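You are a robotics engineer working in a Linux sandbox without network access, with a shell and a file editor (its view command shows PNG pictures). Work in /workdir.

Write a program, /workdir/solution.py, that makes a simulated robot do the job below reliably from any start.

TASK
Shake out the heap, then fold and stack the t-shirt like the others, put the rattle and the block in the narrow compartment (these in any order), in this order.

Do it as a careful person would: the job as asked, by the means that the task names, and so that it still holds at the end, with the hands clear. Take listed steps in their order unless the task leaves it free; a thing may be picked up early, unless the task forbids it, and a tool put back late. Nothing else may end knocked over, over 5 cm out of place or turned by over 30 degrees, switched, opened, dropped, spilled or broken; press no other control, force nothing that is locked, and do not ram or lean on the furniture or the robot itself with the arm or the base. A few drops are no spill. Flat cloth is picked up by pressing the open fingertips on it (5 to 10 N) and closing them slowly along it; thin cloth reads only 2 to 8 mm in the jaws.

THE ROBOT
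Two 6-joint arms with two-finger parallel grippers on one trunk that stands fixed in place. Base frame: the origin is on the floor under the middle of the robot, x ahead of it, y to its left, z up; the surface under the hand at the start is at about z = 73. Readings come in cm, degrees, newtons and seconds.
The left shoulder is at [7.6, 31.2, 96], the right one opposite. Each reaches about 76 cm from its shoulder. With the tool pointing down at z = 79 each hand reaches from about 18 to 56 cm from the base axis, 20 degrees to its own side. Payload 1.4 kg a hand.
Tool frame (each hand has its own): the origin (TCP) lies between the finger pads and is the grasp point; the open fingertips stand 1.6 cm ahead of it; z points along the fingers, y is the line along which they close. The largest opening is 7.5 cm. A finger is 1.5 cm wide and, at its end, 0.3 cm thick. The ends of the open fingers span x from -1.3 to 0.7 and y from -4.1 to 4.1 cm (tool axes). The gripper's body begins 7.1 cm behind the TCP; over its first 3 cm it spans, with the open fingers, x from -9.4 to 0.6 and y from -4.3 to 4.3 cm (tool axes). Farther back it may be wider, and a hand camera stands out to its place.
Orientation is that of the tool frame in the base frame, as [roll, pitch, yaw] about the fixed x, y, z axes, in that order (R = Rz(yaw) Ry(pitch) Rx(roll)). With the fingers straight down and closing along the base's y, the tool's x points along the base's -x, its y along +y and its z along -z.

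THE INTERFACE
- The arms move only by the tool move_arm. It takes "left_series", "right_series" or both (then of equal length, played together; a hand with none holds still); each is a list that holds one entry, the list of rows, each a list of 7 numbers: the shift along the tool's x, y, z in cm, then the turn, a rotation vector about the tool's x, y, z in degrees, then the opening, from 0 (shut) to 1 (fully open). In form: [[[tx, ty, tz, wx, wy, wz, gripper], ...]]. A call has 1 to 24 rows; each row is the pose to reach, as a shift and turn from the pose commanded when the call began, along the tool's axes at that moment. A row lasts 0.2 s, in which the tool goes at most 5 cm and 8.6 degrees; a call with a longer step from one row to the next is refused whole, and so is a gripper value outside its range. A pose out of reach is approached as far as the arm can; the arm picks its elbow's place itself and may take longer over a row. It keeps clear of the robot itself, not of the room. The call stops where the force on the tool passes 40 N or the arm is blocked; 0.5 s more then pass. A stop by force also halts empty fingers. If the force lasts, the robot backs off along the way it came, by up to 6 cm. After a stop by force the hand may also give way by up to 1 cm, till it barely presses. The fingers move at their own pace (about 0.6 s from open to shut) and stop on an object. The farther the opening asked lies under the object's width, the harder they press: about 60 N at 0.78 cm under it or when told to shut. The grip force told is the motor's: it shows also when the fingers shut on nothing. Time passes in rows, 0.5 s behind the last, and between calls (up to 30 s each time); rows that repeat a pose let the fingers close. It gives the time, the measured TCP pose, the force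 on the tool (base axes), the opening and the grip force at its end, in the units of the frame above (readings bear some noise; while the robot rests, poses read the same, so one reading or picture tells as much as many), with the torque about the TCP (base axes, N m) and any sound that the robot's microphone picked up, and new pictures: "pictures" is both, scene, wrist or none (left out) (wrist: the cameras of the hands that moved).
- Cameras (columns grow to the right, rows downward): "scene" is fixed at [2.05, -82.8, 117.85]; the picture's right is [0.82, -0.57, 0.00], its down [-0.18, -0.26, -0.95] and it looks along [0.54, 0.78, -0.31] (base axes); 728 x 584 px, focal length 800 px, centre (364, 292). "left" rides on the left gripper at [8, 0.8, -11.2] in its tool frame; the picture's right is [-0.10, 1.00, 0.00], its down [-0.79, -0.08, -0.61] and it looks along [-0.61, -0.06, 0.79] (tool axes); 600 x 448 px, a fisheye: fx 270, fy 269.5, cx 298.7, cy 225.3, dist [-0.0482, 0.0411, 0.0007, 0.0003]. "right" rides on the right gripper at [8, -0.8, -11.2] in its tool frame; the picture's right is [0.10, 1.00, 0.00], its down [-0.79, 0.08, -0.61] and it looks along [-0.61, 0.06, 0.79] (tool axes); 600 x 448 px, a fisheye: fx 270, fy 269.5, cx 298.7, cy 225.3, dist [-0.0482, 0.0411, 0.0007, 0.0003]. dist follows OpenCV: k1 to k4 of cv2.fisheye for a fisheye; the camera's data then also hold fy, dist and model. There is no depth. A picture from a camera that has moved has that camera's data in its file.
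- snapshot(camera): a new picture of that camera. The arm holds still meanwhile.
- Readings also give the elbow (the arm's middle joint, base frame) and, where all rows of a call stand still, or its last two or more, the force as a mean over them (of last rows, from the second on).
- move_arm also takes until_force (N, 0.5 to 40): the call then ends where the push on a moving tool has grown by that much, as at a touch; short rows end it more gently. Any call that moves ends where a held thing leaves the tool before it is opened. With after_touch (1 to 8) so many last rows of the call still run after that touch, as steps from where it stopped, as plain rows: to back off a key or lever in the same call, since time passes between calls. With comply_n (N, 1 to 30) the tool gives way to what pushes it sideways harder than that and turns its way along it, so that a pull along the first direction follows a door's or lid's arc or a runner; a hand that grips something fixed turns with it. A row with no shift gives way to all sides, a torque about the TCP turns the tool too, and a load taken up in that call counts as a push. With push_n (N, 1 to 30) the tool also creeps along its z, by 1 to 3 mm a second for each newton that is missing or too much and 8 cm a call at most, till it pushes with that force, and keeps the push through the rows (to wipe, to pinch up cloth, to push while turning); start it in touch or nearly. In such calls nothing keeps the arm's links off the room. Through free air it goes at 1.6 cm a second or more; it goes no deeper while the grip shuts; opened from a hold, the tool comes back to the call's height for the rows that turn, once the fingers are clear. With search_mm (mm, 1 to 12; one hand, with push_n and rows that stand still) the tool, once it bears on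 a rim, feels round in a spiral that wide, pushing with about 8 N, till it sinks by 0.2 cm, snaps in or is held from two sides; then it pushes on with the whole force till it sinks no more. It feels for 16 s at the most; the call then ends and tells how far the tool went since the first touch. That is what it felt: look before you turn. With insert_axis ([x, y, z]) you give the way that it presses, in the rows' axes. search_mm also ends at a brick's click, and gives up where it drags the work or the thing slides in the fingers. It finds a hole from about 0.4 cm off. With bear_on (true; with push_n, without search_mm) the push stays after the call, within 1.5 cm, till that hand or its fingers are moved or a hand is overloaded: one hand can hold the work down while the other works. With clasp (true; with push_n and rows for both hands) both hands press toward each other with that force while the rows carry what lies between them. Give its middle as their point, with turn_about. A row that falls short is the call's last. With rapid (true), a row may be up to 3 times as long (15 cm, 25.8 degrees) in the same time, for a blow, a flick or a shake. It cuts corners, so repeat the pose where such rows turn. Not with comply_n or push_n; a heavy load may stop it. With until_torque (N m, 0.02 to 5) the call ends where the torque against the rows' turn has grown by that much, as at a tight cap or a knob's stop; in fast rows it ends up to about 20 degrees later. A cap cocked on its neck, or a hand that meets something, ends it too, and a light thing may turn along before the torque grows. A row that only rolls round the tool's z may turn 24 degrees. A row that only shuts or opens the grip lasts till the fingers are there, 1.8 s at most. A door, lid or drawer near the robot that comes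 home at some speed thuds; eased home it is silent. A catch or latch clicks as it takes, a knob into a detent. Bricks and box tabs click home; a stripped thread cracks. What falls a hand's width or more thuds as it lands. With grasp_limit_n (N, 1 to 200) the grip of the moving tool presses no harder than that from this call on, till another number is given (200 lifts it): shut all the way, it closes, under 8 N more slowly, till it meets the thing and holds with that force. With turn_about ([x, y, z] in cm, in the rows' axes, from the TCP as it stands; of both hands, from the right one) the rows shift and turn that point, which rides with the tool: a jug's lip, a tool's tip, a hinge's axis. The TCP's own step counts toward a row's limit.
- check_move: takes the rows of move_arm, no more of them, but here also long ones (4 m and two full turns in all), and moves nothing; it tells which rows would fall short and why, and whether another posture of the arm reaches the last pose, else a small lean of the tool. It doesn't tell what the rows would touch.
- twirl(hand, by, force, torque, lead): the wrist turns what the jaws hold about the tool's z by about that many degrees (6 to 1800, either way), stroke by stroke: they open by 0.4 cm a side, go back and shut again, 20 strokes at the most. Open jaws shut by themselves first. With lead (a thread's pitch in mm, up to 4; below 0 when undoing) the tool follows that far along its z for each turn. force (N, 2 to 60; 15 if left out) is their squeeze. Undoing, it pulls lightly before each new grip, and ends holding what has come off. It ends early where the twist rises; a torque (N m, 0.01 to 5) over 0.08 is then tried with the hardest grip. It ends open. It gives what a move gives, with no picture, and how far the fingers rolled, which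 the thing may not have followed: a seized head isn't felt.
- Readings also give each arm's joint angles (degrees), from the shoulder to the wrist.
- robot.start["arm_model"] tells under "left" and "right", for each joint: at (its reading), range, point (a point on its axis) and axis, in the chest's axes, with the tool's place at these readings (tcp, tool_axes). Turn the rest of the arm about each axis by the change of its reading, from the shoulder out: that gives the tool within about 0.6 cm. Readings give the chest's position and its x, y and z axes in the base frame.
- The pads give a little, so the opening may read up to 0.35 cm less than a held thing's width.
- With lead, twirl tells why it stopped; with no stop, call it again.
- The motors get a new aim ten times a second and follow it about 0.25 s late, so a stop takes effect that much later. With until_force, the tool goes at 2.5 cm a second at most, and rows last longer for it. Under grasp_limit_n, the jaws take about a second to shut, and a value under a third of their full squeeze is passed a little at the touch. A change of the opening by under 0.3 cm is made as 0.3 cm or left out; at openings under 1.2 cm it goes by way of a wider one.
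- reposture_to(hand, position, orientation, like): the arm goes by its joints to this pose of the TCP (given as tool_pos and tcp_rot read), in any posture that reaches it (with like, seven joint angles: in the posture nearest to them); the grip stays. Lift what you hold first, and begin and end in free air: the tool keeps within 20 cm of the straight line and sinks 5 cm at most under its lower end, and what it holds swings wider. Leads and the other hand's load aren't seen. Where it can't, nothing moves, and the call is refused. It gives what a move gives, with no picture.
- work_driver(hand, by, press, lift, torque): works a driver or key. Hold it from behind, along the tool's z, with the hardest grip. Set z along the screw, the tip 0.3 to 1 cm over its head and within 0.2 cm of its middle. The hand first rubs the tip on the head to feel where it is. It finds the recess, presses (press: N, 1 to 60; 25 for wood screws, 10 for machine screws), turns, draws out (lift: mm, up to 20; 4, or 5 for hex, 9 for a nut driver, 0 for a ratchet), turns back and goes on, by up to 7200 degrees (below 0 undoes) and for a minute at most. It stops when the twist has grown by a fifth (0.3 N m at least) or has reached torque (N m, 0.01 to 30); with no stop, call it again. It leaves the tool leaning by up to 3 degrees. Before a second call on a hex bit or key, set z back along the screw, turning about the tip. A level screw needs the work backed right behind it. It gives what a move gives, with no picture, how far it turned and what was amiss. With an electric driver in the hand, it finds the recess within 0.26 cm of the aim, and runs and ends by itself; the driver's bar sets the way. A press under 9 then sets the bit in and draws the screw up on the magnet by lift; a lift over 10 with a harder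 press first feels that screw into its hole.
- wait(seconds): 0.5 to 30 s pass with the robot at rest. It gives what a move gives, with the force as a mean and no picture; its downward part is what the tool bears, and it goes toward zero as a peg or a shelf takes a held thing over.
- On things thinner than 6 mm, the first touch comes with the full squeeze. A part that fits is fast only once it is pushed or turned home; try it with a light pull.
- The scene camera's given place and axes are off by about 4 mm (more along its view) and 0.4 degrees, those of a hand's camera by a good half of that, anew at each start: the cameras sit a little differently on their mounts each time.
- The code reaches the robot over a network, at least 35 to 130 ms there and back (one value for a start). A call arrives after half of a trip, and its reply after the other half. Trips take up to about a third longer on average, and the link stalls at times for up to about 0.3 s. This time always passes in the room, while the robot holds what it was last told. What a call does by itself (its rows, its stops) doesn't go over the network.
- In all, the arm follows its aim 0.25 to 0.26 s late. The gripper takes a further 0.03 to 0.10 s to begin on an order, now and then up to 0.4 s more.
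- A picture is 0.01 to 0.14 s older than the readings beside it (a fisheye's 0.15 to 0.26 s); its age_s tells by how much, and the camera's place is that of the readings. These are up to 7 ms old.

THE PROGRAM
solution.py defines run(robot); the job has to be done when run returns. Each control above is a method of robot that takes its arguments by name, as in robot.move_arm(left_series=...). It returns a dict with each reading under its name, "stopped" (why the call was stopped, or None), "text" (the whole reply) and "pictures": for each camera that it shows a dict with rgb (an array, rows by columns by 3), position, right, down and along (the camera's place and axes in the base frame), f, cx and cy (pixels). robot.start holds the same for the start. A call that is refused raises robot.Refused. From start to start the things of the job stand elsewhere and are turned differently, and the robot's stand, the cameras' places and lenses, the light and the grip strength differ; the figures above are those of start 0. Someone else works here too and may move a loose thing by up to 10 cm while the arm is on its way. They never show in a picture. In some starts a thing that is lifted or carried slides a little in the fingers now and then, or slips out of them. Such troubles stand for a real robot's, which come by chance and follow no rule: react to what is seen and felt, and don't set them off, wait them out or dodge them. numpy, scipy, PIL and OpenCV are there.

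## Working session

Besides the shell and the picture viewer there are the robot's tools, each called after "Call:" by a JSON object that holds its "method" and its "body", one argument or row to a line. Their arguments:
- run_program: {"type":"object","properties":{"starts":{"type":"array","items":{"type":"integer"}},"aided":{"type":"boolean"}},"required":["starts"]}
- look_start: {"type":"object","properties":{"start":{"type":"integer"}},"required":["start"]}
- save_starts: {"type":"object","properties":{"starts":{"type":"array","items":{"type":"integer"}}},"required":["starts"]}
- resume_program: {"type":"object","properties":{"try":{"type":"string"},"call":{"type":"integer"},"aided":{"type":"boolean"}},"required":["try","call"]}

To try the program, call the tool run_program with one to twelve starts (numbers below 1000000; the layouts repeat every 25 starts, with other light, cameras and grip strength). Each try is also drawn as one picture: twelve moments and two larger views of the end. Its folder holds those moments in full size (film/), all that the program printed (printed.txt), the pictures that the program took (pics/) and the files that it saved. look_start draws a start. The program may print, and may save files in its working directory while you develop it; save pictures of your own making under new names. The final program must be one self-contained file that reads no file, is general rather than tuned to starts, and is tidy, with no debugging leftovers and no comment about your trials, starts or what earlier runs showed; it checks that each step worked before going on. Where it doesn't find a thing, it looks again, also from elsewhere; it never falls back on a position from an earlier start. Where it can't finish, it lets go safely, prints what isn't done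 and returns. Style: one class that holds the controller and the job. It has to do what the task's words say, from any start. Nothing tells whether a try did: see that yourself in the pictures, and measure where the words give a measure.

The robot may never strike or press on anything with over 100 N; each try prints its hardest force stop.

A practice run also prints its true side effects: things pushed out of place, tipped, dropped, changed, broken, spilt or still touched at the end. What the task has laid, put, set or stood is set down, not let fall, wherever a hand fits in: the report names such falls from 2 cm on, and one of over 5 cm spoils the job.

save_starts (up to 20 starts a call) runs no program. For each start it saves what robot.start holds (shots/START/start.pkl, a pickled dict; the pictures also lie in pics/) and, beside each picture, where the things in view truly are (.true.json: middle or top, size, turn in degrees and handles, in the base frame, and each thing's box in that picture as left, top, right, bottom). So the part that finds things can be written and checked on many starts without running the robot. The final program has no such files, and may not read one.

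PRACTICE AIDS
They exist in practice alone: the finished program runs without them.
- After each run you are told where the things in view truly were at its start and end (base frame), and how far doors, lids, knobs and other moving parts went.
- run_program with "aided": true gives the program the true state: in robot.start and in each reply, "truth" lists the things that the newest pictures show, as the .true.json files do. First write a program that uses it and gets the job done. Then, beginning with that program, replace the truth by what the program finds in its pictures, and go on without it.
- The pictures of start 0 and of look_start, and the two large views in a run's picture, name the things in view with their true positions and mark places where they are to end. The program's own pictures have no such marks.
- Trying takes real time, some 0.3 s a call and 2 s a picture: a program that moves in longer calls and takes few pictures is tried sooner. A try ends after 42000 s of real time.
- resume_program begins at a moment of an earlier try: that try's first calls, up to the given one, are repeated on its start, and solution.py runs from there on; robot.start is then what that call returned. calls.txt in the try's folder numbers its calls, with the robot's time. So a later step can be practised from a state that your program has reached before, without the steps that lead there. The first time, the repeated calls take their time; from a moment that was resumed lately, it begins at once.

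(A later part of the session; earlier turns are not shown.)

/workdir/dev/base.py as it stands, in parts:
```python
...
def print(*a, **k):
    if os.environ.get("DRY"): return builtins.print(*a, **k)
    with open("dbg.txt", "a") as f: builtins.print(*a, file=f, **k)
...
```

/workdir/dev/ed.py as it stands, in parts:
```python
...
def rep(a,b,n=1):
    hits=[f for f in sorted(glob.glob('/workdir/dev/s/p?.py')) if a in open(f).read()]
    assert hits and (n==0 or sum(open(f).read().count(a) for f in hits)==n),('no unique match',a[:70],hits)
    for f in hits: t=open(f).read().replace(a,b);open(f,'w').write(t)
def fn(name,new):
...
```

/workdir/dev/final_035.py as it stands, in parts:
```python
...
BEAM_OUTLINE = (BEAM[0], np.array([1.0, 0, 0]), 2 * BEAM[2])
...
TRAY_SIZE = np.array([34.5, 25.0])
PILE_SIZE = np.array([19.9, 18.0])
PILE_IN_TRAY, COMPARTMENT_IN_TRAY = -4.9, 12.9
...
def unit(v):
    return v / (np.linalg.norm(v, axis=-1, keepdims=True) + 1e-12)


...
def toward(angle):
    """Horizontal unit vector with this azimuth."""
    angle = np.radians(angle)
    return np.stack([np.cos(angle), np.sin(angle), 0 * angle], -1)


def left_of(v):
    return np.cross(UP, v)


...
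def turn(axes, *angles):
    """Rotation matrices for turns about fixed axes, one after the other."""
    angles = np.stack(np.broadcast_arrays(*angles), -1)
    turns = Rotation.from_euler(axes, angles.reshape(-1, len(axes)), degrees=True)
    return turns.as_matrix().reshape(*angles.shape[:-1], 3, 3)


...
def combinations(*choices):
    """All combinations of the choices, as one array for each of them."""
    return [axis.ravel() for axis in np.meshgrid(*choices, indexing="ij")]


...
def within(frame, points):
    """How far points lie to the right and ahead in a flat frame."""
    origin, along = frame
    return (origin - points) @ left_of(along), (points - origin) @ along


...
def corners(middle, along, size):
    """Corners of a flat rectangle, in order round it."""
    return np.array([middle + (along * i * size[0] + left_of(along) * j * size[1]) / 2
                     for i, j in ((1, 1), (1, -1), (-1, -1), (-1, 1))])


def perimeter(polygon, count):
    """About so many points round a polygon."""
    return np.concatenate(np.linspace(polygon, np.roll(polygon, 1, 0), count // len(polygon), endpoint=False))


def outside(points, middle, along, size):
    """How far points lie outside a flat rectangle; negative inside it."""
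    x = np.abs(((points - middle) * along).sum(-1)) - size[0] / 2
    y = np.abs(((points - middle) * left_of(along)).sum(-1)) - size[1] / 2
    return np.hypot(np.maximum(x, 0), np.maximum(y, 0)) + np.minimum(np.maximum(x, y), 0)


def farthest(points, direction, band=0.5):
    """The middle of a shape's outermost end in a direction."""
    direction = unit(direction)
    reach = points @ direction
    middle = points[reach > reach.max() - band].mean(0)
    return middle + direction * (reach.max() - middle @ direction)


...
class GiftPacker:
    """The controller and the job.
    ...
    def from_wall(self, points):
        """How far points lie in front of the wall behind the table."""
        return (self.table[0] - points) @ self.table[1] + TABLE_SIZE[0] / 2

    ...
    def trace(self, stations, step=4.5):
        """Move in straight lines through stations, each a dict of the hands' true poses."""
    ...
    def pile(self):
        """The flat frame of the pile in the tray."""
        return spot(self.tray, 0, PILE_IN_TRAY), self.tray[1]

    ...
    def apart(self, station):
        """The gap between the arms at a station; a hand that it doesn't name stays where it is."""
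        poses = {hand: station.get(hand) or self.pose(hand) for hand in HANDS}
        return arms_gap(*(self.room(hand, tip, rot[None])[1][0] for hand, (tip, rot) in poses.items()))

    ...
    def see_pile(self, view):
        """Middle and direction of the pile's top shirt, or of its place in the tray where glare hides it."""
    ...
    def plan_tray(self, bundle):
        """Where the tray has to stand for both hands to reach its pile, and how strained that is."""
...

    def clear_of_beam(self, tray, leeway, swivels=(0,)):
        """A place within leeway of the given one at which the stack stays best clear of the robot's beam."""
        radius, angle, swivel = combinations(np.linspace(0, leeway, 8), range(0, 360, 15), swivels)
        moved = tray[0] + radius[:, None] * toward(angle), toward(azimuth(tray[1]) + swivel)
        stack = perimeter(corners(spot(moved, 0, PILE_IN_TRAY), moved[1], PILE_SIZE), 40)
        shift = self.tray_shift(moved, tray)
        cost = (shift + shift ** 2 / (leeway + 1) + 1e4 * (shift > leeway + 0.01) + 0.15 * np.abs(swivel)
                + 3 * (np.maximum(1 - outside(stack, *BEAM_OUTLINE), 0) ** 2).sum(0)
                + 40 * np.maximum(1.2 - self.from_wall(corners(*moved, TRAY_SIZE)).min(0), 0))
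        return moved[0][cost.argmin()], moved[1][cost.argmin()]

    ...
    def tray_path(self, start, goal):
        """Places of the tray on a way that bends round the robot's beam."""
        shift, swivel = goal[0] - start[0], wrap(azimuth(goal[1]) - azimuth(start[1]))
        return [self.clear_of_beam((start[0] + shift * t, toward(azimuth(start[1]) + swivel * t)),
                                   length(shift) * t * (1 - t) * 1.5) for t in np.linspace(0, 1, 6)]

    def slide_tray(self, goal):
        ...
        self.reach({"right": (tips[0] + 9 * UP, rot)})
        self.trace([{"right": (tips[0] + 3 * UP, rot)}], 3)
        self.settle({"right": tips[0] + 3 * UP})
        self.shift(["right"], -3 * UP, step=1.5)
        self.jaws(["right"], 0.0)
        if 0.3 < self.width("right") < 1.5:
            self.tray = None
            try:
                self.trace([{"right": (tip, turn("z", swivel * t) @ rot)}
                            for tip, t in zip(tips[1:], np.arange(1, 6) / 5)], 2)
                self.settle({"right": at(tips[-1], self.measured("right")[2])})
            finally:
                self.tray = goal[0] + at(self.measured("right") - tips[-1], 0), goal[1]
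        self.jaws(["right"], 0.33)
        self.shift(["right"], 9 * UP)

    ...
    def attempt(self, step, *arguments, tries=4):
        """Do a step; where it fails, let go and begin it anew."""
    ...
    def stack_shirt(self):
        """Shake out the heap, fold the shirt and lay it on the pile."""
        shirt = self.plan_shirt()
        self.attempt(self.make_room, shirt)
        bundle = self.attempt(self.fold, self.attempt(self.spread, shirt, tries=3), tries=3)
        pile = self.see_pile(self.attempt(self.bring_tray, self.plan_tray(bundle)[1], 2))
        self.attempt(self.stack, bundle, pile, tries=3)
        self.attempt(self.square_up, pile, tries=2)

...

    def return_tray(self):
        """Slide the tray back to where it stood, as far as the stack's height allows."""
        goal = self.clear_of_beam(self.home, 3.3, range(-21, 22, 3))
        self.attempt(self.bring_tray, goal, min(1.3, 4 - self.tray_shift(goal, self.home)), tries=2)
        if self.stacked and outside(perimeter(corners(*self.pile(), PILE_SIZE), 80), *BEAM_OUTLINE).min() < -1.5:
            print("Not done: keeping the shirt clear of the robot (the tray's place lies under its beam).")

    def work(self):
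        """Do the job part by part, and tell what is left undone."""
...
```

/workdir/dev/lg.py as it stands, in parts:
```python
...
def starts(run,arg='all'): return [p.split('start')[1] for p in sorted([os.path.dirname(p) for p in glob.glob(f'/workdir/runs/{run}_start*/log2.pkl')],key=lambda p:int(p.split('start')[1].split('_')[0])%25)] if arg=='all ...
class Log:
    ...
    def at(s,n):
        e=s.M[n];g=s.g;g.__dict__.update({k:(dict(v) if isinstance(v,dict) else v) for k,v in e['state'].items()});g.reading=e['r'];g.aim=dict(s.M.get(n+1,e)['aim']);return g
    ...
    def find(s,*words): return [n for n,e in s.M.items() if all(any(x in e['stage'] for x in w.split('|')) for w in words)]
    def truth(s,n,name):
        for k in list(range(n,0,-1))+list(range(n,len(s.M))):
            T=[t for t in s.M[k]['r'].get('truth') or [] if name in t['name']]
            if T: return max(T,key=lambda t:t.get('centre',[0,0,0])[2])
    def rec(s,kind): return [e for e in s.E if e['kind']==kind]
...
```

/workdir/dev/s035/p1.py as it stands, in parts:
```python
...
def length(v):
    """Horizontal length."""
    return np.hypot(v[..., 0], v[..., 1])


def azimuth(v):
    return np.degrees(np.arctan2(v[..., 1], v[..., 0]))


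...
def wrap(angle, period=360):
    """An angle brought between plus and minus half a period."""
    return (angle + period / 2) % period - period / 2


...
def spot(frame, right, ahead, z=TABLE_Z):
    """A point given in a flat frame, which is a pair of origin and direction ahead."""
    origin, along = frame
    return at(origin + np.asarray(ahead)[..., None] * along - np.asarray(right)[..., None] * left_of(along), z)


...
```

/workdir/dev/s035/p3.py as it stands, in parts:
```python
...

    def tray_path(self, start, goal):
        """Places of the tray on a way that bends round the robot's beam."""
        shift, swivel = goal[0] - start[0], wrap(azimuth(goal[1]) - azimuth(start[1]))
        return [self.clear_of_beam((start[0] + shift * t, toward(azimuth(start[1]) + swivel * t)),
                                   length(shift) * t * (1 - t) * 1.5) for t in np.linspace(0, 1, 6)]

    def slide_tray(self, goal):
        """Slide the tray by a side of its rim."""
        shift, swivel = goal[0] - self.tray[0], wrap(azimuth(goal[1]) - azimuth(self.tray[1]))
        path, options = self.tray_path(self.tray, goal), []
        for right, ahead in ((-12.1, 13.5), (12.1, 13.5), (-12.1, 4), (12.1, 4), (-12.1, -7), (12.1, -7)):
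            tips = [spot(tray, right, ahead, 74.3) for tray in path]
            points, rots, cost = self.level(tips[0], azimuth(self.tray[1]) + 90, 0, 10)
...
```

```bash
cd /workdir/dev; cat > beam2.py <<'E'
import sys;sys.path.insert(0,'/workdir/dev')
from final_035 import *
BP=perimeter(corners(*BEAM_OUTLINE),1600)
def depth(mid,ang):return -outside(BP,np.r_[mid,0],toward(ang),PILE_SIZE).min()
L={6:((16.5,-51.3),-144,(13.3,-47.6),-143),9:((21.5,-37.5),-138,(18,-34.1),-137),13:((26.2,-51),-130,(22.3,-48.1),-129),20:((17.5,-56.9),-159,(15.4,-52.5),-158),15:((9.4,-66.7),-111,(4.7,-65.3),-110)}
for k,(t,ta,p,pa) in L.items():
    t,p=np.array(t),np.array(p);print(k,'home depth %.1f'%depth(p,pa+90))
    for lee,S,both in ((3.3,21,1),(4.4,27,1),(4.7,28,1),(4.4,27,0),(4.7,28,0)):
        best=[]
        for s in np.linspace(-S,S,19):
            R=turn('z',s)[:2,:2]
            for a in range(0,360,10):
              for r in (lee,.8*lee,.6*lee):
                t2=t+r*toward(a)[:2];p2=t2+R@(p-t)
                if both and np.hypot(*(p2-p))>lee:continue
                best.append((depth(p2,pa+90+s),s,a,r,np.hypot(*(p2-p))))
        print('  ',lee,S,'both' if both else 'tray',np.round(min(best),1))
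print('413 end',depth(np.array([24.9,-49.7]),-37),'420 end',depth(np.array([15.4,-56.2]),-67))
E
python beam2.py; ls /workdir/shots | tr '\n' ' ' | cut -c1-400; cat lg.py | head -60; cat build.sh; cat var.py | head -30; cat wrap.py
```

```text
6 home depth 7.0
   3.3 21 both [  4.4  21.  290.    2.    3.3]
   4.4 27 both [  3.2 -27.  280.    4.4   4.3]
   4.7 28 both [  2.8 -28.  280.    4.7   4.6]
   4.4 27 tray [  1.9  27.  270.    4.4   6.4]
   4.7 28 tray [  1.6  28.  270.    4.7   6.8]
9 home depth 8.0
   3.3 21 both [  5.3 -21.  330.    2.    3.2]
   4.4 27 both [  4.1 -27.  330.    2.6   4.2]
   4.7 28 both [  3.8 -28.  340.    2.8   4.7]
   4.4 27 tray [  2.5 -27.    0.    4.4   6.4]
   4.7 28 tray [  2.1 -28.    0.    4.7   6.8]
13 home depth 2.5
   3.3 21 both [ -0.9   4.7 330.    3.3   3.3]
   4.4 27 both [ -2.    6.  330.    4.4   4.4]
   4.7 28 both [ -2.3   6.2 330.    4.7   4.7]
   4.4 27 tray [ -2.    6.  330.    4.4   4.4]
   4.7 28 tray [ -2.3   6.2 330.    4.7   4.7]
20 home depth 2.3
   3.3 21 both [ -1.5 -16.3 270.    3.3   3.2]
   4.4 27 both [ -2.5 -12.  280.    4.4   4.3]
   4.7 28 both [ -2.9 -12.4 280.    4.7   4.6]
   4.4 27 tray [ -2.6 -15.  280.    4.4   4.4]
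   4.7 28 tray [ -2.9 -15.6 280.    4.7   4.7]
15 home depth -9.4
   3.3 21 both [-15.2  18.7 310.    2.    3.3]
   4.4 27 both [-16.5  21.  280.    2.6   4.4]
   4.7 28 both [-16.7  21.8 270.    2.8   4.7]
   4.4 27 tray [-18.3  21.  270.    4.4   6.2]
   4.7 28 tray [-18.5  21.8 270.    4.7   6.5]
413 end -0.5882016713875817 420 end -1.045720535026211
0 1 10 11 12 13 14 15 16 17 18 19 2 20 21 22 23 24 25 26 27 3 4 5 6 7 8 9 
import sys,pickle,glob,os
exec(compile(''.join(open(f'/workdir/dev/s/p{i}.py').read() for i in (1,2,3)),'sol','exec'))
np.set_printoptions(precision=1,suppress=True,linewidth=220,legacy='1.25')
def starts(run,arg='all'): return [p.split('start')[1] for p in sorted([os.path.dirname(p) for p in glob.glob(f'/workdir/runs/{run}_start*/log2.pkl')],key=lambda p:int(p.split('start')[1].split('_')[0])%25)] if arg=='all' else arg.split(',')
class Log:
    def __init__(s,run,start):
        s.E=[];f=open(f'/workdir/runs/{run}_start{start}/log2.pkl','rb');s.name=start
        try:
            while 1: s.E.append(pickle.load(f))
        except Exception: pass
        for e in s.E:
            if e['kind']=='align' and 'fold' in e['stage']: e.update(kind='axis',out=(e['out'],38.8))
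        s.M={e['n']:e for e in s.E if e['kind']=='move'};s.g=GiftPacker(SimpleNamespace(start=s.E[0]['r'],Refused=KeyError))
    def at(s,n):
        e=s.M[n];g=s.g;g.__dict__.update({k:(dict(v) if isinstance(v,dict) else v) for k,v in e['state'].items()});g.reading=e['r'];g.aim=dict(s.M.get(n+1,e)['aim']);return g
    def pic(s,n,c): p=s.M[n]['r']['pictures'][c];return dict(p,rgb=cv2.imdecode(p['rgb'],1))
    def hands(s,n): return [h for h in HANDS if h+'_series' in s.M[n]['kw']]
    def view(s,n,h=None): h=h or s.hands(n)[0];return s.at(n).interpret(h,s.pic(n,h))
    def find(s,*words): return [n for n,e in s.M.items() if all(any(x in e['stage'] for x in w.split('|')) for w in words)]
    def truth(s,n,name):
        for k in list(range(n,0,-1))+list(range(n,len(s.M))):
            T=[t for t in s.M[k]['r'].get('truth') or [] if name in t['name']]
            if T: return max(T,key=lambda t:t.get('centre',[0,0,0])[2])
    def rec(s,kind): return [e for e in s.E if e['kind']==kind]
    def top(s,n,frame,z,half,W,h=None):
        h=h or s.hands(n)[0];g=s.at(n);p=s.pic(n,h);eye,ax=g.camera(SimpleNamespace(hand=h,joints=g.joints(h,True)));u=(np.arange(W)-W/2)*2*half/W
        im=cv2.remap(p['rgb'],to_pixels(p,(spot(frame,u[None],-u[:,None],z)-eye)@ax.T),None,cv2.INTER_CUBIC).astype(float)
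        im=np.clip(im*150/max(30,np.median(im)),0,255).astype(np.uint8);cv2.putText(im,f'{s.name}:{n}{h[0]}',(2,14),0,.5,(255,0,0),1)
        return im,lambda X:tuple(int(W/2+k*v*W/2/half) for k,v in zip((1,-1),within(frame,X)))
def sheet(rows):
    n=max(map(len,rows));z=0*next(r[0] for r in rows if r);cv2.imwrite('/tmp/v.png',np.vstack([np.hstack(r+[z]*(n-len(r))) for r in rows])[...,::-1])
def grid(ims,c): sheet([ims[i:i+c] for i in range(0,len(ims),c)])
cd /workdir/dev; cat s/p1.py s/p2.py s/p3.py $@ > ../solution.py; python -m py_compile ../solution.py && wc -l ../solution.py

def _variant(g, robot): pass


import os, pickle, sys, time, traceback
def _stage():
    f = sys._getframe(); n = []
    while f:
        if hasattr(GiftPacker, f.f_code.co_name) and not f.f_code.co_name.startswith("_"): n.append(f.f_code.co_name)
        f = f.f_back
    return [x for x in n[::-1] if x not in ("run", "send", "drive", "trace", "attempt", "work", "stack_shirt", "spread", "fill_compartment")]
class _Spy:
    def __init__(s, robot): s.robot = robot; s.start = robot.start; s.Refused = robot.Refused; s.file = open("log2.pkl", "wb"); s.n = 0; s.t0 = time.time()
    def put(s, **e): pickle.dump(dict(e, n=s.n, stage=_stage()), s.file); s.file.flush()
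    def move_arm(s, **kw):
        st = _stage(); own = "pictures" in kw
        if not own and st:
            if st[-1] in ("shake_out", "shake", "stack", "turn_over"): kw["pictures"] = "both"
            elif st[-1] == "lower" or st[-2:] in (["pinch", "jaws"], ["take_toy", "jaws"], ["carry_toy", "jaws"], ["slide_tray", "jaws"]): kw["pictures"] = "wrist"
        r = s.robot.move_arm(**kw); s.n += 1; q = {k: v for k, v in r.items() if k != "text"}; g = s.g
        q["pictures"] = {c: dict(p, rgb=cv2.imencode(".png" if own else ".jpg", p["rgb"])[1]) for c, p in (r.get("pictures") or {}).items()}
        s.put(kind="move", kw=kw, r=q, aim=dict(g.aim), wall=time.time() - s.t0, cpu=time.process_time(),
              state=dict(table=g.table, tray=g.tray, toys=dict(g.toys), joint_error=dict(g.joint_error), root=dict(g.root), stacked=g.stacked))
        return r
def _watch(name):
    f = getattr(GiftPacker, name); static = isinstance(GiftPacker.__dict__[name], staticmethod)
    def small(x):
        if isinstance(x, np.ndarray) and x.size > 200 or isinstance(x, SimpleNamespace): return None
        return [small(y) for y in x] if isinstance(x, (tuple, list)) else x
    def _w(self, *a, **k):
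        out = f(*a, **k) if static else f(self, *a, **k)
        self.robot.put(kind=name, args=small(a), out=small(out)); return out
    _w.__name__ = name; setattr(GiftPacker, name, _w)
def run(robot):
    for n in "plan_shirt face_collar align axis pinch turn_over see_pile see_tray heap_grips take_toy stack slide_tray carry_toy".split():
        if hasattr(GiftPacker, n): _watch(n)
    spy = _Spy(robot); spy.put(kind="start", r=robot.start); g = spy.g = GiftPacker(spy)
    _variant(g, robot)
    try:
        g.work()
    except Exception:
        tb = traceback.format_exc(); spy.put(kind="error", text=tb); print("EXC", tb[-400:])
```

```bash
cd /workdir/dev; cat > beam3.py <<'E'
from lg import *
BP=perimeter(corners(*BEAM_OUTLINE),1600)
def depth(mid,ang):return -outside(BP,np.r_[mid[:2],0],toward(ang),PILE_SIZE).min()
for run in ('031','032','033','034'):
  for s in starts(run):
    if int(s.split('_')[0])%25 not in (4,6,9,13,20,8,10,11):continue
    L=Log(run,s);N=max(L.M)
    t0,p0=L.truth(1,'tray'),L.truth(1,'folded')
    t1=None
    for n in range(N,N-3,-1):
        T=L.M[n]['r'].get('truth') or []
        t1=t1 or next((t for t in T if 'narrow' in t['name']),None)
    c0=L.truth(1,'narrow');
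    if not t1 or not t0: print(run,s,'none');continue
    key=[k for k in t1 if k in('top','centre')][0];yk=[k for k in t1 if 'yaw' in k or 'turn' in k][0]
    a0,a1=c0[yk]+90,t1[yk]+90
    m0=spot((np.array(c0[key]),toward(a0)),0,-12.9);m1=spot((np.array(t1[key]),toward(a1)),0,-12.9);pl=spot((m1,toward(a1)),0,-4.9)
    g=L.at(N);home=next((e['state']['tray'] for n,e in L.M.items() if e['stage'][:1]!=['take_stock'] and e['state']['tray'] is not None),None)
    print(run,s,int(s.split('_')[0])%25,'true shift',(m1-m0)[:2],'%.1f'%length(m1-m0),'turn %.0f'%(a1-a0),'| seen',(g.tray[0]-home[0])[:2],'%.1f'%(azimuth(g.tray[1])-azimuth(home[1])),'| home err',(home[0]-m0)[:2],'depth %.1f (home %.1f)'%(depth(pl,a1+1),depth(spot((m0,toward(a0)),0,-4.9),a0+1)))
E
python beam3.py 2>&1 | tail -30; df -h /workdir | tail -1
```

```text
031 108 8 true shift [-0.2 -1.4] 1.4 turn -12 | seen [-0.1 -1.1] -15.0 | home err [0.  0.6] depth -0.9 (home 0.8)
031 133 8 true shift [-0.1 -1.7] 1.7 turn 1 | seen [ 0.1 -1.5] 0.0 | home err [-0.3 -0.2] depth -0.6 (home 0.8)
031 110 10 true shift [0.8 0.9] 1.2 turn -1 | seen [0.5 0.2] 0.0 | home err [0.3 0.1] depth -2.3 (home -2.8)
031 113 13 true shift [ 2.7 -2.2] 3.5 turn 0 | seen [ 2.3 -2. ] 0.0 | home err [-0.1 -0.1] depth -0.9 (home 2.6)
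031 120 20 true shift [ 1.7 -3.5] 3.9 turn 2 | seen [ 1.7 -2.6] 0.0 | home err [-0.  -0.1] depth -1.3 (home 2.4)
032 129 4 true shift [ 0.9 -1.7] 2.0 turn 22 | seen [ 1.1 -1.7] 21.0 | home err [ 0.1 -0.1] depth -1.0 (home 3.2)
032 135 10 true shift [0.4 0.3] 0.5 turn 0 | seen [ 0.5 -0. ] 0.0 | home err [-0.2  0.4] depth -2.5 (home -2.8)
032 136 11 true shift [-0.1  0.3] 0.3 turn 1 | seen [-0.2  0.1] 0.0 | home err [-0.5 -0.3] depth -13.4 (home -13.6)
033 131 6 true shift [ 1.5 -3.6] 3.9 turn -1 | seen [ 1.7 -3.2] -3.0 | home err [ 0.4 -0.3] depth 4.6 (home 7.1)
033 158 8 true shift [ 1.2 -1.4] 1.9 turn -5 | seen [ 1.4 -1.6] -6.0 | home err [-0.2  0.7] depth -0.6 (home 0.8)
033 159 9 true shift [ 1.9 -2.3] 3.0 turn -21 | seen [ 1.7 -2.2] -21.0 | home err [ 0.6 -0.3] depth 5.0 (home 7.9)
033 138 13 true shift [ 2.3 -1.7] 2.9 turn 0 | seen [ 2.1 -1.6] 0.0 | home err [ 0.  -0.4] depth -0.3 (home 2.6)
033 145 20 true shift [ 0.5 -3.6] 3.6 turn 2 | seen [ 0.8 -2.5] 0.0 | home err [-0.6 -0.7] depth -1.0 (home 2.4)
034 160 10 true shift [0.2 0.6] 0.6 turn -1 | seen [ 0.1 -0.2] 0.0 | home err [0.1 0.5] depth -2.3 (home -2.8)
034 161 11 true shift [0. 0.] 0.0 turn 0 | seen [-0. -0.] 0.3 | home err [-1.4  0. ] depth -13.6 (home -13.6)
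034 163 13 true shift [ 2.7 -1.9] 3.3 turn 0 | seen [ 2.6 -1.9] 0.0 | home err [-0.1 -0.2] depth -0.7 (home 2.6)
034 170 20 true shift [-0.4 -2.9] 2.9 turn 1 | seen [ 0.5 -2.7] 0.0 | home err [-1.  -0.5] depth -0.1 (home 2.4)
/dev/vda        252G  9.9G   72G  13% /
```

```bash
cd /workdir/dev; cat ed.py; cat s/p1.py s/p2.py s/p3.py | md5sum; cat dry2.py | head -70; cat dall.sh
```

```text
import glob
def rep(a,b,n=1):
    hits=[f for f in sorted(glob.glob('/workdir/dev/s/p?.py')) if a in open(f).read()]
    assert hits and (n==0 or sum(open(f).read().count(a) for f in hits)==n),('no unique match',a[:70],hits)
    for f in hits: t=open(f).read().replace(a,b);open(f,'w').write(t)
def fn(name,new):
    import re
    for f in sorted(glob.glob('/workdir/dev/s/p?.py')):
        L=open(f).read().split('\n')
        for i,l in enumerate(L):
            m=re.match(r'( *)def %s\('%name,l)
            if m:
                j=i+1
                while j<len(L) and (not L[j].strip() or L[j].startswith(m[1]+' ')): j+=1
                while not L[j-1].strip(): j-=1
                if '@staticmethod' in L[i-1]: i-=1
                open(f,'w').write('\n'.join(L[:i]+(new.strip('\n').split('\n') if new else [])+L[j+(not new):]));return
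    raise Exception('no fn '+name)
fbc3e84031be1265f0b950ed2a4fd5a0  -
"""dry2.py layouts [v]: the job on a kinematic stand-in with perfect sight"""
import sys,pickle,time,inspect,traceback
exec(compile(''.join(open(f'/workdir/dev/s/p{i}.py').read() for i in (1,2,3)),'sol','exec'))
def _tw():
    import sys
    f=sys._getframe()
    while f:
        if f.f_code.co_name=='take_toy': return 3.7 if f.f_locals['name']=='block' else 1.2
        f=f.f_back
    return .8
np.set_printoptions(precision=1,suppress=True,linewidth=200,legacy='1.25')
LAY=pickle.load(open('/workdir/dev/layouts.pkl','rb'));V=len(sys.argv)>2
def stage():
    f=sys._getframe();n=[]
    while f: 
        if f.f_code.co_filename=='sol': n.append(f.f_code.co_name)
        f=f.f_back
    return [x for x in n[::-1] if x not in ('run','send','drive','trace','<lambda>','<genexpr>','attempt','work','stack_shirt','spread','fill_compartment')]
class Fake:
    class Refused(Exception): pass
    def __init__(s,st):
        s.start=st;s.cur=dict(st);s.t=0;s.notes={};s.times={};s.rows=[]
        s.p={h:(np.array(st[h+'_tool_pos']),turn('xyz',*st[h+'_tcp_rot'])) for h in HANDS}
    def note(s,k,v): k='.'.join(stage()[:1]+stage()[1:][-1:])+':'+k;s.notes[k]=min(s.notes.get(k,1e9),round(float(v),1))
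    def move_arm(s,**kw):
        k=3 if kw.get('rapid') else 1;P0=dict(s.p);H=[h for h in HANDS if h+'_series' in kw];n=len(kw[H[0]+'_series'][0]);assert 0<n<=24
        for i in range(n):
            for h in H:
                r=np.array(kw[h+'_series'][0][i]);p0,R0=P0[h];p,R=p0+R0@r[:3],R0@about(r[3:6]);assert 0<=r[6]<=1
                assert np.linalg.norm(p-s.p[h][0])<=5*k and np.linalg.norm(rotation_vector(R@s.p[h][1].T))<=8.6*k,('step',np.linalg.norm(p-s.p[h][0]),np.linalg.norm(rotation_vector(R@s.p[h][1].T)))
                s.p[h]=(p,R);s.cur[h+'_tool_pos']=list(p);s.cur[h+'_tcp_rot']=list(Rotation.from_matrix(R).as_euler('xyz',degrees=True));s.cur[h+'_grip_width']=max(0 if 'shake_off' in stage() else _tw(),7.5*r[6])
            B={h:s.g.room(h,s.p[h][0]-s.p[h][1]@TCP,s.p[h][1][None]) for h in HANDS}
            s.rows.append((stage(),dict(s.p),{h:B[h][0][0] for h in HANDS}))
            for h in H:
                q=B[h][0][0];over=np.maximum(q-JOINT_HIGH,JOINT_LOW-q).max()
                if -50<B[h][2][0]<-.8 and 'lower' not in stage() and 'jaws' not in stage(): s.note(h[0]+'gap',B[h][2][0])
                if over>3: s.note(h[0]+'lim',-over)
                if s.g.table is not None and s.g.from_wall(s.p[h][0])<1.5: s.note('wall',s.g.from_wall(s.p[h][0]))
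            a=arms_gap(B['left'][1][0],B['right'][1][0])
            if a<2: s.note('arms',a)
        s.t+=.2*n+.6;s.times[stage()[0]]=s.times.get(stage()[0],0)+.2*n+.6;s.cur['stopped']=None;return dict(s.cur)
def poly(frame,P):
    X=spot(frame,*np.array(P,float).T);m=np.zeros(GRID.shape[:2],np.uint8);cv2.fillPoly(m,[((X-GRID[0,0])[:,1::-1]*CELLS_PER_CM).astype(np.int32)],1);return GRID[m>0].astype(float)
def sym(h): h=np.array(h,float);return np.r_[h,h[::-1]*[-1,1]]
HEAP=(np.array([(80,762),(100,742),(92,700),(100,655),(185,650),(235,610),(295,568),(308,598),(350,612),(388,648),(383,678),(342,688),(340,862),(290,865),(260,838),(195,822),(162,843)])-[240,720])/14*[1,-1]
class Dry(GiftPacker):
    def attempt(s,f,*a,tries=0): s.troubles=();return f(*a)
    def look(s,hands): s.send({h:[s.aim[h]] for h in hands});return [SimpleNamespace(cloth=0)]*len(hands)
    def calibrate(s,v): return dict(heap=s.heap0[0])
    def see_table(s,*a): f=toward(s.L['yaw']);return f*(s.L['off']+26)+left_of(f)*(s.heap0[0]@left_of(f)-4),f
    def see_tray(s,v): return s.tray or (at(np.array(s.L['tray']['centre']),0),toward(s.L['tray']['yaw']+90))
    def see_pile(s,v): return spot(s.tray,0,PILE_IN_TRAY),s.tray[1]
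    def note_toys(s,v): s.toys={**{n:(np.array(s.L[n]['centre']),toward(s.L[n]['yaw'])) for n in TOYS},**s.toys}
    def from_above(s,v,z,*m):
        s.n['sq']=n=s.n.get('sq',0)+1
        return [outside(GRID,*s.pile(),PILE_SIZE+(3 if n==1 else 0))<0]
    def see_toys(s,*a): return dict(s.toys)
    def plan_shirt(s): s.plan=super().plan_shirt();return s.plan
    def choose(s,o):
        r,c=super().choose(o)
        if stage()==['stack']: s.robot.notes['lay']='/'.join('%d:%d'%(np.degrees(np.arccos(np.clip(r[h]@o[h][1][np.argmin(o[h][2])].T@left_of(s.tray[1])@left_of(s.tray[1]),-1,1))),np.degrees(np.arccos(-r[h][2,2]))) for h in HANDS)
        if c>200 and 'slide_tray' not in stage() and stage()[-2:-1]!=['fold_edge'] and 'tuck' not in stage(): s.robot.note('cost',-c)
        return r,c
    def pinch(s,grips,*a,**k):
        out=super().pinch(grips,*a,**k);st=stage()
        off=[abs(wrap(azimuth(out[h][1][:,1])-grips[h][2],180)) for h in grips];tilt=max(abs(np.degrees(np.arcsin(s.pose(h)[1][2,1]))) for h in grips)
        gap=arms_gap(s.balls('left'),s.balls('right'))
        if tilt>2: s.robot.note('TILT',-tilt)
        if st[-1] in ('fold','stack') or st[-2:] in (['fold','pinch'],['stack','pinch']): s.robot.notes[st[0][:6]]='%d/%d,g%.1f'%(*off,gap)
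        return out
export OMP_NUM_THREADS=1 OPENBLAS_NUM_THREADS=1; cd /workdir/dev
sed "s#/tmp/v.png#/tmp/v1.png#" dry2.py > /tmp/dry2a.py
python /tmp/dry2a.py "[4,6,8,9,10,13,15,19,20,16]" > /tmp/a.txt & python dry2.py "[0,1,2,3,5,7,11,12,14,17,18,21,22,23,24]" > /tmp/b.txt; wait; cat /tmp/a.txt /tmp/b.txt
python -c "
import cv2,numpy as np;cv2.imwrite('/tmp/v.png',np.vstack([cv2.imread('/tmp/v1.png'),cv2.imread('/tmp/v.png')]))"
```

```bash
cd /workdir/dev; python - <<'E'
from ed import *
rep('''def farthest(points, direction, band=0.5):''','''def overlap(one, other):
    """How far two flat rectangles (middle, direction, size) reach into each other; negative if they are apart."""
    axes = np.broadcast_arrays(one[1], left_of(one[1]), other[1], left_of(other[1]))
    halves = np.r_[one[2][:2], other[2][:2]] / 2
    return np.min([sum(half * np.abs((side * axis).sum(-1)) for side, half in zip(axes, halves))
                   - np.abs(((one[0] - other[0]) * axis).sum(-1)) for axis in axes], 0)


def farthest(points, direction, band=0.5):''')
fn('clear_of_beam','''
    @staticmethod
    def under_beam(tray):
        """How far the pile in a tray lies under the robot's beam, which is too low for the shirt on top of it."""
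        return overlap((spot(tray, 0, PILE_IN_TRAY), tray[1], PILE_SIZE), BEAM_OUTLINE)

    def clear_of_beam(self, tray, leeway, swivel=0):
        """A place for the tray, within a leeway and a swivel of the given one, that keeps the pile off the beam."""
        share, angle, twist = combinations(np.linspace(0, 1, 17), range(0, 360, 10), np.linspace(-1, 1, 19))
        moved = tray[0] + leeway * share[:, None] * toward(angle), toward(azimuth(tray[1]) + swivel * twist)
        shift = np.maximum(leeway * share, length(spot(moved, 0, PILE_IN_TRAY) - spot(tray, 0, PILE_IN_TRAY)))
        cost = (2 * shift + 0.15 * swivel * np.abs(twist) + 2.5 * leeway * share ** 6 + 0.4 * swivel * twist ** 6
                + 15 * np.maximum(self.under_beam(moved) + 1, 0) ** 2
                + 40 * np.maximum(1.2 - self.from_wall(corners(*moved, TRAY_SIZE)).min(0), 0))
        return moved[0][cost.argmin()], moved[1][cost.argmin()]

    def plan_return(self):
        """Where the tray is to end, and where it would have to for the shirt to lie squarely on the pile."""
        goal = self.clear_of_beam(self.home, 4.4, 27)
        return goal, self.clear_of_beam(goal, 1.2, 3) if self.under_beam(goal) > 0 else goal

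    def shirt_place(self, pile):
        """Where on the pile the shirt is to lie: a little off it, if that is needed to clear the beam."""
        goal, wanted = self.plan_return()
        right, ahead = within((spot(goal, 0, PILE_IN_TRAY), goal[1]), spot(wanted, 0, PILE_IN_TRAY))
        return spot(pile, right, ahead), turn("z", azimuth(wanted[1]) - azimuth(goal[1])) @ pile[1]
''')
fn('tray_shift','')
rep('''        pile = self.see_pile(self.attempt(self.bring_tray, self.plan_tray(bundle)[1], 2))
''','''        pile = self.shirt_place(self.see_pile(self.attempt(self.bring_tray, self.plan_tray(bundle)[1], 2)))
''')
fn('return_tray','''
    def return_tray(self):
        """Slide the tray back to where it stood, as far as the stack's height allows."""
        goal, wanted = self.plan_return()
        self.attempt(self.bring_tray, goal, min(1.3, 4.75 - length(goal[0] - self.home[0])), tries=2)
        if self.stacked and self.under_beam(wanted) > 1.5:
            print("Not done: keeping the shirt clear of the robot (the tray's place lies under its beam).")
''')
E
grep -n "tray_shift\|clear_of_beam" s/p?.py; cat > beam4.py <<'E'
from lg import *
import time
LAY=pickle.load(open('/workdir/dev/layouts.pkl','rb'));START=Log('034','160').E[0]['r']
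ns={};exec(open('final_035.py').read(),ns)
for k in range(25):
    L=LAY[k];home=(at(np.array(L['tray']['centre']),0),toward(L['tray']['yaw']+90));f=toward(L['yaw'])
    out=[]
    for C in (ns['GiftPacker'],GiftPacker):
        g=C(SimpleNamespace(start=START,Refused=KeyError));g.table=(f*(L['off']+26),f);g.home=g.tray=home;t=time.time()
        goal,w=g.plan_return() if C is GiftPacker else [g.clear_of_beam(home,3.3,range(-21,22,3))]*2
        s0=(np.array([40,-28,0.]),toward(max(azimuth(home[1]),-10)));P=g.tray_path(s0,goal);dt=time.time()-t
        D=[GiftPacker.under_beam((a[0]+(b[0]-a[0])*u,unit(a[1]+(b[1]-a[1])*u))) for a,b in zip(P,P[1:]) for u in np.linspace(0,1,8)]
        out.append('shift %.1f pile %.1f turn %3.0f depth %.1f/%.1f path %.1f %.2fs'%(length(goal[0]-home[0]),length(spot(goal,0,-4.9)-spot(home,0,-4.9)),azimuth(goal[1])-azimuth(home[1]),GiftPacker.under_beam(goal),GiftPacker.under_beam(w),max(D),dt))
    p=g.shirt_place((np.zeros(3),toward(90)))
    if GiftPacker.under_beam(home)>-10 or length(goal[0]-home[0])>0: print(k,'%.1f'%GiftPacker.under_beam(home),' | '.join(out),p[0][:2],round(azimuth(p[1])-90))
E
python beam4.py
```

```text
s/p3.py:476:    def clear_of_beam(self, tray, leeway, swivel=0):
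s/p3.py:488:        goal = self.clear_of_beam(self.home, 4.4, 27)
s/p3.py:489:        return goal, self.clear_of_beam(goal, 1.2, 3) if self.under_beam(goal) > 0 else goal
s/p3.py:500:        return [self.clear_of_beam((start[0] + shift * t, toward(azimuth(start[1]) + swivel * t)),
2 -5.9 shift 0.0 pile 0.0 turn   0 depth -5.9/-5.9 path -5.9 0.01s | shift 0.0 pile 0.0 turn   0 depth -5.9/-5.9 path -5.9 0.04s [0. 0.] 0
4 4.5 shift 1.9 pile 3.2 turn  21 depth -0.5/-0.5 path 2.4 0.01s | shift 2.7 pile 4.1 turn  18 depth -1.0/-1.0 path 2.4 0.04s [0. 0.] 0
6 8.7 shift 3.3 pile 3.3 turn  -3 depth 5.2/5.2 path 5.2 0.01s | shift 4.4 pile 6.3 turn  27 depth 3.1/1.4 path 3.1 0.05s [1.3 0.6] 3
8 1.1 shift 1.9 pile 1.9 turn   0 depth -0.8/-0.8 path 0.4 0.01s | shift 1.1 pile 1.1 turn -12 depth -0.9/-0.9 path 0.6 0.04s [0. 0.] 0
9 11.1 shift 2.4 pile 3.3 turn -21 depth 6.6/6.6 path 6.6 0.01s | shift 4.4 pile 6.5 turn -27 depth 2.6/0.8 path 2.6 0.05s [-1.5  0.1] -3
10 -2.8 shift 0.0 pile 0.0 turn   0 depth -2.8/-2.8 path 0.1 0.01s | shift 0.0 pile 0.0 turn   0 depth -2.8/-2.8 path -0.7 0.04s [0. 0.] 0
13 2.5 shift 2.8 pile 2.8 turn   0 depth -0.3/-0.3 path -0.2 0.01s | shift 3.3 pile 3.3 turn   0 depth -0.8/-0.8 path -0.7 0.04s [0. 0.] 0
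15 -9.0 shift 0.0 pile 0.0 turn   0 depth -9.0/-9.0 path 3.6 0.01s | shift 0.0 pile 0.0 turn   0 depth -9.0/-9.0 path 3.6 0.04s [0. 0.] 0
19 -8.6 shift 0.0 pile 0.0 turn   0 depth -8.6/-8.6 path 4.1 0.01s | shift 0.0 pile 0.0 turn   0 depth -8.6/-8.6 path 3.3 0.05s [0. 0.] 0
20 2.3 shift 2.8 pile 2.8 turn   0 depth -0.5/-0.5 path 1.1 0.01s | shift 3.0 pile 3.0 turn  -3 depth -0.9/-0.9 path 0.7 0.04s [0. 0.] 0
21 -8.0 shift 0.0 pile 0.0 turn   0 depth -8.0/-8.0 path -6.8 0.01s | shift 0.0 pile 0.0 turn   0 depth -8.0/-8.0 path -6.8 0.04s [0. 0.] 0
24 -8.0 shift 0.0 pile 0.0 turn   0 depth -8.0/-8.0 path -7.8 0.01s | shift 0.0 pile 0.0 turn   0 depth -8.0/-8.0 path -7.8 0.04s [0. 0.] 0
```

```bash
cd /workdir/dev; python - <<'E'
from ed import *
fn('tray_path','''
    def tray_path(self, start, goal, halvings=3):
        """Places of the tray on a way that bends round the robot's beam."""
        if not halvings:
            return [start, goal]
        middle = (start[0] + goal[0]) / 2, unit(start[1] + goal[1])
        middle = self.clear_of_beam(middle, 0.4 * length(goal[0] - start[0]))
        return self.tray_path(start, middle, halvings - 1)[:-1] + self.tray_path(middle, goal, halvings - 1)
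''')
rep('''                self.trace([{"right": (tip, turn("z", swivel * t) @ rot)}
                            for tip, t in zip(tips[1:], np.arange(1, 6) / 5)], 2)
''','''                turns = turn("z", np.linspace(0, swivel, len(tips)))
                self.trace([{"right": pose} for pose in zip(tips[1:], turns[1:] @ rot)], 2)
''')
E
cat > beam5.py <<'E'
from lg import *
ns={};exec(open('final_035.py').read(),ns)
for run in ('032','033','034'):
  for s in starts(run):
    L=Log(run,s);R=[e for e in L.rec('slide_tray') if 'return_tray' in e['stage']]
    if not R: continue
    n=[n for n in L.find('return_tray','slide_tray')][0];g=L.at(n);s0=g.tray
    g.home=next(e['state']['tray'] for n,e in L.M.items() if e['stage'][:1]!=['take_stock'] and e['state']['tray'] is not None)
    o=ns['GiftPacker'](SimpleNamespace(start=L.E[0]['r'],Refused=KeyError));o.table=g.table;out=[]
    for P in (o.tray_path(s0,R[0]['args'][0]),g.tray_path(s0,g.plan_return()[0])):
        D=[g.under_beam((a[0]+(b[0]-a[0])*u,unit(a[1]+(b[1]-a[1])*u))) for a,b in zip(P,P[1:]) for u in np.linspace(0,1,8)]
        out.append('start %.1f max %.1f end %.1f wall %.1f'%(D[0],max(D),D[-1],min(g.from_wall(corners(*p,TRAY_SIZE)).min() for p in P)));m=max(D)
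    if m>-3: print(run,s,int(s)%25,' | '.join(out),len(R))
E
python beam5.py
```

```text
032 129 4 start -4.8 max 2.1 end -0.7 wall 3.5 | start -4.8 max 0.7 end -0.9 wall 1.7 1
032 135 10 start -5.1 max -0.2 end -2.3 wall 4.5 | start -5.1 max -0.9 end -2.3 wall 3.9 1
032 140 15 start -4.7 max 3.2 end -10.3 wall 1.4 | start -4.7 max 3.1 end -10.3 wall 1.1 1
033 131 6 start -4.3 max 4.7 end 4.7 wall 1.7 | start -4.3 max 5.2 end 2.6 wall 0.9 1
033 158 8 start -4.4 max 0.2 end -0.2 wall 1.3 | start -4.4 max -0.8 end -1.0 wall 1.2 1
033 159 9 start -5.6 max 5.9 end 5.9 wall 0.2 | start -5.6 max 2.0 end 2.0 wall 0.2 2
033 138 13 start -4.4 max -0.0 end -0.0 wall 1.3 | start -4.4 max -0.6 end -0.7 wall 1.2 1
033 169 19 start -4.1 max 3.4 end -9.2 wall 1.4 | start -4.1 max 3.0 end -9.2 wall 0.9 1
033 145 20 start -3.0 max 0.2 end -0.5 wall 1.5 | start -3.0 max -0.5 end -0.9 wall 1.2 1
034 160 10 start -3.3 max -0.2 end -2.3 wall 3.4 | start -3.3 max -0.9 end -2.3 wall 3.4 1
034 163 13 start -5.7 max -0.1 end -0.2 wall 1.3 | start -5.7 max -0.5 end -0.6 wall 1.2 1
034 165 15 start -4.9 max 3.7 end -9.7 wall 1.3 | start -4.9 max 2.9 end -9.7 wall 0.9 2
034 170 20 start -3.0 max 0.3 end -0.2 wall 1.5 | start -3.0 max -0.5 end -1.0 wall 1.1 2
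```

```bash
cd /workdir/dev; python - <<'E'
from ed import *
rep('''        middle = self.clear_of_beam(middle, 0.4 * length(goal[0] - start[0]))
''','''        middle = self.clear_of_beam(middle, 0.4 * length(goal[0] - start[0]), 0.7 * length(goal[0] - start[0]))
''')
rep('''                turns = turn("z", np.linspace(0, swivel, len(tips)))
''','''                turns = turn("z", [azimuth(along) - azimuth(path[0][1]) for _, along in path])
''')
rep('def clear_of_beam(self, tray, leeway, swivel=0):','def clear_of_beam(self, tray, leeway, swivel):')
E
sed -i 's/print(run,s,int(s)%25,.*/print(run,s,int(s)%25," | ".join(out),len(R),round(azimuth(g.table[1])),[round(azimuth(p[1])) for p in P],[round(g.under_beam(p),1) for p in P])/' beam5.py; python beam5.py
```

```text
032 129 4 start -4.8 max 2.1 end -0.7 wall 3.5 | start -4.8 max 1.1 end -0.9 wall 2.0 1 -44 [-9, -11, -12, -14, -16, -16, -11, -14, -19] [-4.8, -3.6, -2.5, -1.6, -0.8, -1.0, -0.9, -1.0, -0.9]
032 135 10 start -5.1 max -0.2 end -2.3 wall 4.5 | start -5.1 max -0.9 end -2.3 wall 3.9 1 -45 [-10, -14, -18, -22, -25, -29, -33, -37, -41] [-5.1, -3.6, -2.4, -1.6, -1.1, -1.0, -1.0, -1.2, -2.3]
032 140 15 start -4.7 max 3.2 end -10.3 wall 1.4 | start -4.7 max 2.4 end -10.3 wall 1.2 1 -44 [-9, -7, -4, 6, 1, -4, -10, -15, -21] [-4.7, -3.0, -0.9, -0.8, -1.0, -3.3, -5.5, -7.8, -10.3]
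033 131 6 start -4.3 max 4.7 end 4.7 wall 1.7 | start -4.3 max 3.1 end 2.6 wall 1.2 1 -45 [-11, -13, -15, -17, -19, -4, -10, -16, -27] [-4.3, -3.3, -2.4, -1.6, -0.9, -0.3, -0.7, -0.8, 2.6]
033 158 8 start -4.4 max 0.2 end -0.2 wall 1.3 | start -4.4 max -0.8 end -1.0 wall 1.2 1 -45 [-13, -20, -26, -33, -40, -46, -53, -61, -66] [-4.4, -2.5, -1.2, -0.9, -0.9, -0.9, -0.9, -0.9, -1.0]
033 159 9 start -5.6 max 5.9 end 5.9 wall 0.2 | start -5.6 max 2.0 end 2.0 wall 0.2 2 -44 [-11, -20, -29, -36, -44, -53, -63, -73, -76] [-5.6, -3.3, -2.5, -1.7, -1.1, -1.0, -0.8, -0.8, 2.0]
033 138 13 start -4.4 max -0.0 end -0.0 wall 1.3 | start -4.4 max -0.7 end -0.7 wall 1.2 1 -45 [-10, -14, -18, -21, -25, -32, -36, -39, -40] [-4.4, -3.3, -2.4, -1.6, -1.1, -0.8, -0.7, -0.9, -0.7]
033 169 19 start -4.1 max 3.4 end -9.2 wall 1.4 | start -4.1 max 2.9 end -9.2 wall 1.2 1 -44 [-9, -7, -5, 4, -1, -8, -16, -23, -30] [-4.1, -2.7, -0.9, -0.6, -0.9, -2.5, -4.6, -6.8, -9.2]
033 145 20 start -3.0 max 0.2 end -0.5 wall 1.5 | start -3.0 max -0.7 end -0.9 wall 1.2 1 -44 [-12, -19, -27, -35, -43, -48, -52, -63, -75] [-3.0, -1.6, -1.0, -0.9, -1.2, -0.9, -0.8, -0.8, -0.9]
034 160 10 start -3.3 max -0.2 end -2.3 wall 3.4 | start -3.3 max -0.9 end -2.3 wall 3.4 1 -44 [-9, -13, -17, -21, -25, -29, -33, -37, -40] [-3.3, -2.2, -1.4, -0.9, -0.9, -0.9, -1.0, -1.3, -2.3]
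034 163 13 start -5.7 max -0.1 end -0.2 wall 1.3 | start -5.7 max -0.6 end -0.6 wall 1.2 1 -44 [-10, -14, -19, -23, -28, -33, -37, -40, -40] [-5.7, -4.2, -3.0, -2.0, -1.2, -0.8, -0.7, -0.8, -0.6]
034 165 15 start -4.9 max 3.7 end -9.7 wall 1.3 | start -4.9 max 2.8 end -9.7 wall 1.4 2 -44 [-10, -8, -5, 4, 0, -5, -11, -16, -21] [-4.9, -3.1, -0.9, -0.8, -0.8, -2.9, -5.1, -7.3, -9.7]
034 170 20 start -3.0 max 0.3 end -0.2 wall 1.5 | start -3.0 max -0.6 end -1.0 wall 1.2 2 -45 [-12, -19, -26, -35, -40, -45, -51, -61, -76] [-3.0, -1.7, -1.0, -0.8, -0.8, -0.9, -0.9, -0.7, -1.0]
```

```bash
cd /workdir/dev; python - <<'E'
from ed import *
fn('tray_path','''
    def tray_path(self, start, goal):
        """Places of the tray on a way that bends round the robot's beam, with the detour in turn that suits it best."""
        shift, swivel, paths = goal[0] - start[0], wrap(azimuth(goal[1]) - azimuth(start[1])), []
        times = np.linspace(0, 1, 4 + int(length(shift) / 4))
        for detour in np.array([0, -1, 1, -2, 2]) * length(shift):
            path = [self.clear_of_beam((start[0] + shift * t, toward(azimuth(start[1]) + swivel * t + detour * bow)),
                                       1.5 * length(shift) * bow) for t, bow in zip(times, times * (1 - times))]
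            between = [((a[0] + b[0]) / 2, unit(a[1] + b[1])) for a, b in zip(path, path[1:])]
            paths.append((max(0, *map(self.under_beam, path + between)) + 0.012 * abs(detour), path))
        return min(paths, key=lambda path: path[0])[1]
''')
rep('def clear_of_beam(self, tray, leeway, swivel):','def clear_of_beam(self, tray, leeway, swivel=0):')
rep('''        share, angle, twist = combinations(np.linspace(0, 1, 17), range(0, 360, 10), np.linspace(-1, 1, 19))
''','''        share, angle, twist = combinations(np.linspace(0, 1, 25), range(0, 360, 10),
                                           np.linspace(-1, 1, 19) if swivel else [0])
''')
E
time python beam5.py
```

```text
032 129 4 start -4.8 max 2.1 end -0.7 wall 3.5 | start -4.8 max 1.3 end -0.9 wall 3.1 1 -44 [-9, -10, -11, -12, -13, -14, -15, -16, -18, -19] [-4.8, -3.1, -1.4, -0.9, -1.0, -1.1, -0.9, -0.9, -1.0, -0.9]
032 135 10 start -5.1 max -0.2 end -2.3 wall 4.5 | start -5.1 max -0.9 end -2.3 wall 3.8 1 -45 [-10, -13, -17, -20, -24, -27, -31, -34, -37, -41] [-5.1, -3.6, -2.4, -1.4, -1.1, -1.0, -1.0, -1.0, -0.9, -2.3]
032 140 15 start -4.7 max 3.2 end -10.3 wall 1.4 | start -4.7 max 0.7 end -10.3 wall 1.2 1 -44 [-9, -16, -22, -26, -30, -33, -35, -36, -36, -35, -33, -30, -26, -21] [-4.7, -2.1, -1.0, -1.2, -0.9, -0.7, -0.6, -1.2, -0.8, -1.1, -1.5, -4.2, -7.1, -10.3]
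033 131 6 start -4.3 max 4.7 end 4.7 wall 1.7 | start -4.3 max 3.2 end 2.6 wall 1.1 1 -45 [-11, -13, -15, -16, -18, -20, -21, -23, -25, -27] [-4.3, -2.3, -1.0, -0.9, -0.9, -0.5, 0.1, -0.3, 0.4, 2.6]
033 158 8 start -4.4 max 0.2 end -0.2 wall 1.3 | start -4.4 max -0.8 end -0.9 wall 1.3 1 -45 [-13, -18, -24, -29, -34, -40, -45, -50, -55, -61, -66] [-4.4, -2.1, -1.0, -1.0, -0.8, -0.9, -1.0, -0.8, -1.0, -1.0, -0.9]
033 159 9 start -5.6 max 5.9 end 5.9 wall 0.2 | start -5.6 max 2.0 end 2.0 wall 0.2 2 -44 [-11, -22, -33, -44, -54, -65, -76] [-5.6, -2.6, -0.9, -0.9, -0.8, -0.2, 2.0]
033 138 13 start -4.4 max -0.0 end -0.0 wall 1.3 | start -4.4 max -0.6 end -0.8 wall 1.2 1 -45 [-10, -15, -20, -25, -30, -35, -40] [-4.4, -3.0, -1.9, -1.0, -0.7, -0.6, -0.8]
033 169 19 start -4.1 max 3.4 end -9.2 wall 1.4 | start -4.1 max 0.4 end -9.2 wall 1.2 1 -44 [-9, -17, -23, -29, -33, -37, -39, -40, -40, -39, -37, -34, -30] [-4.1, -1.5, -0.9, -0.9, -0.8, -0.6, -0.9, -0.9, -0.8, -1.0, -3.3, -6.1, -9.2]
033 145 20 start -3.0 max 0.2 end -0.5 wall 1.5 | start -3.0 max -0.6 end -0.9 wall 1.2 1 -44 [-12, -18, -25, -32, -38, -45, -52, -58, -65, -72] [-3.0, -0.9, -1.0, -1.0, -1.0, -0.8, -0.6, -0.8, -0.8, -0.9]
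034 160 10 start -3.3 max -0.2 end -2.3 wall 3.4 | start -3.3 max -0.8 end -2.3 wall 3.5 1 -44 [-9, -13, -16, -20, -23, -27, -30, -34, -37, -40] [-3.3, -2.0, -0.9, -0.9, -0.9, -1.0, -0.8, -1.0, -0.9, -2.3]
034 163 13 start -5.7 max -0.1 end -0.2 wall 1.3 | start -5.7 max -0.5 end -0.6 wall 1.2 1 -44 [-10, -14, -19, -23, -27, -32, -36, -40] [-5.7, -4.2, -2.9, -1.6, -0.9, -0.7, -0.5, -0.6]
034 165 15 start -4.9 max 3.7 end -9.7 wall 1.3 | start -4.9 max 0.7 end -9.7 wall 1.3 2 -44 [-10, -17, -22, -27, -31, -34, -36, -36, -36, -35, -33, -30, -26, -21] [-4.9, -2.2, -1.0, -0.8, -0.9, -0.7, -0.6, -0.7, -1.0, -1.2, -1.0, -3.7, -6.6, -9.7]
034 170 20 start -3.0 max 0.3 end -0.2 wall 1.5 | start -3.0 max -0.5 end -1.0 wall 1.3 2 -45 [-12, -19, -26, -33, -40, -47, -54, -62, -69, -76] [-3.0, -0.9, -0.9, -0.9, -0.9, -1.1, -0.5, -0.5, -0.8, -1.0]
real	0m3.706s
user	0m3.717s
sys	0m0.132s
```

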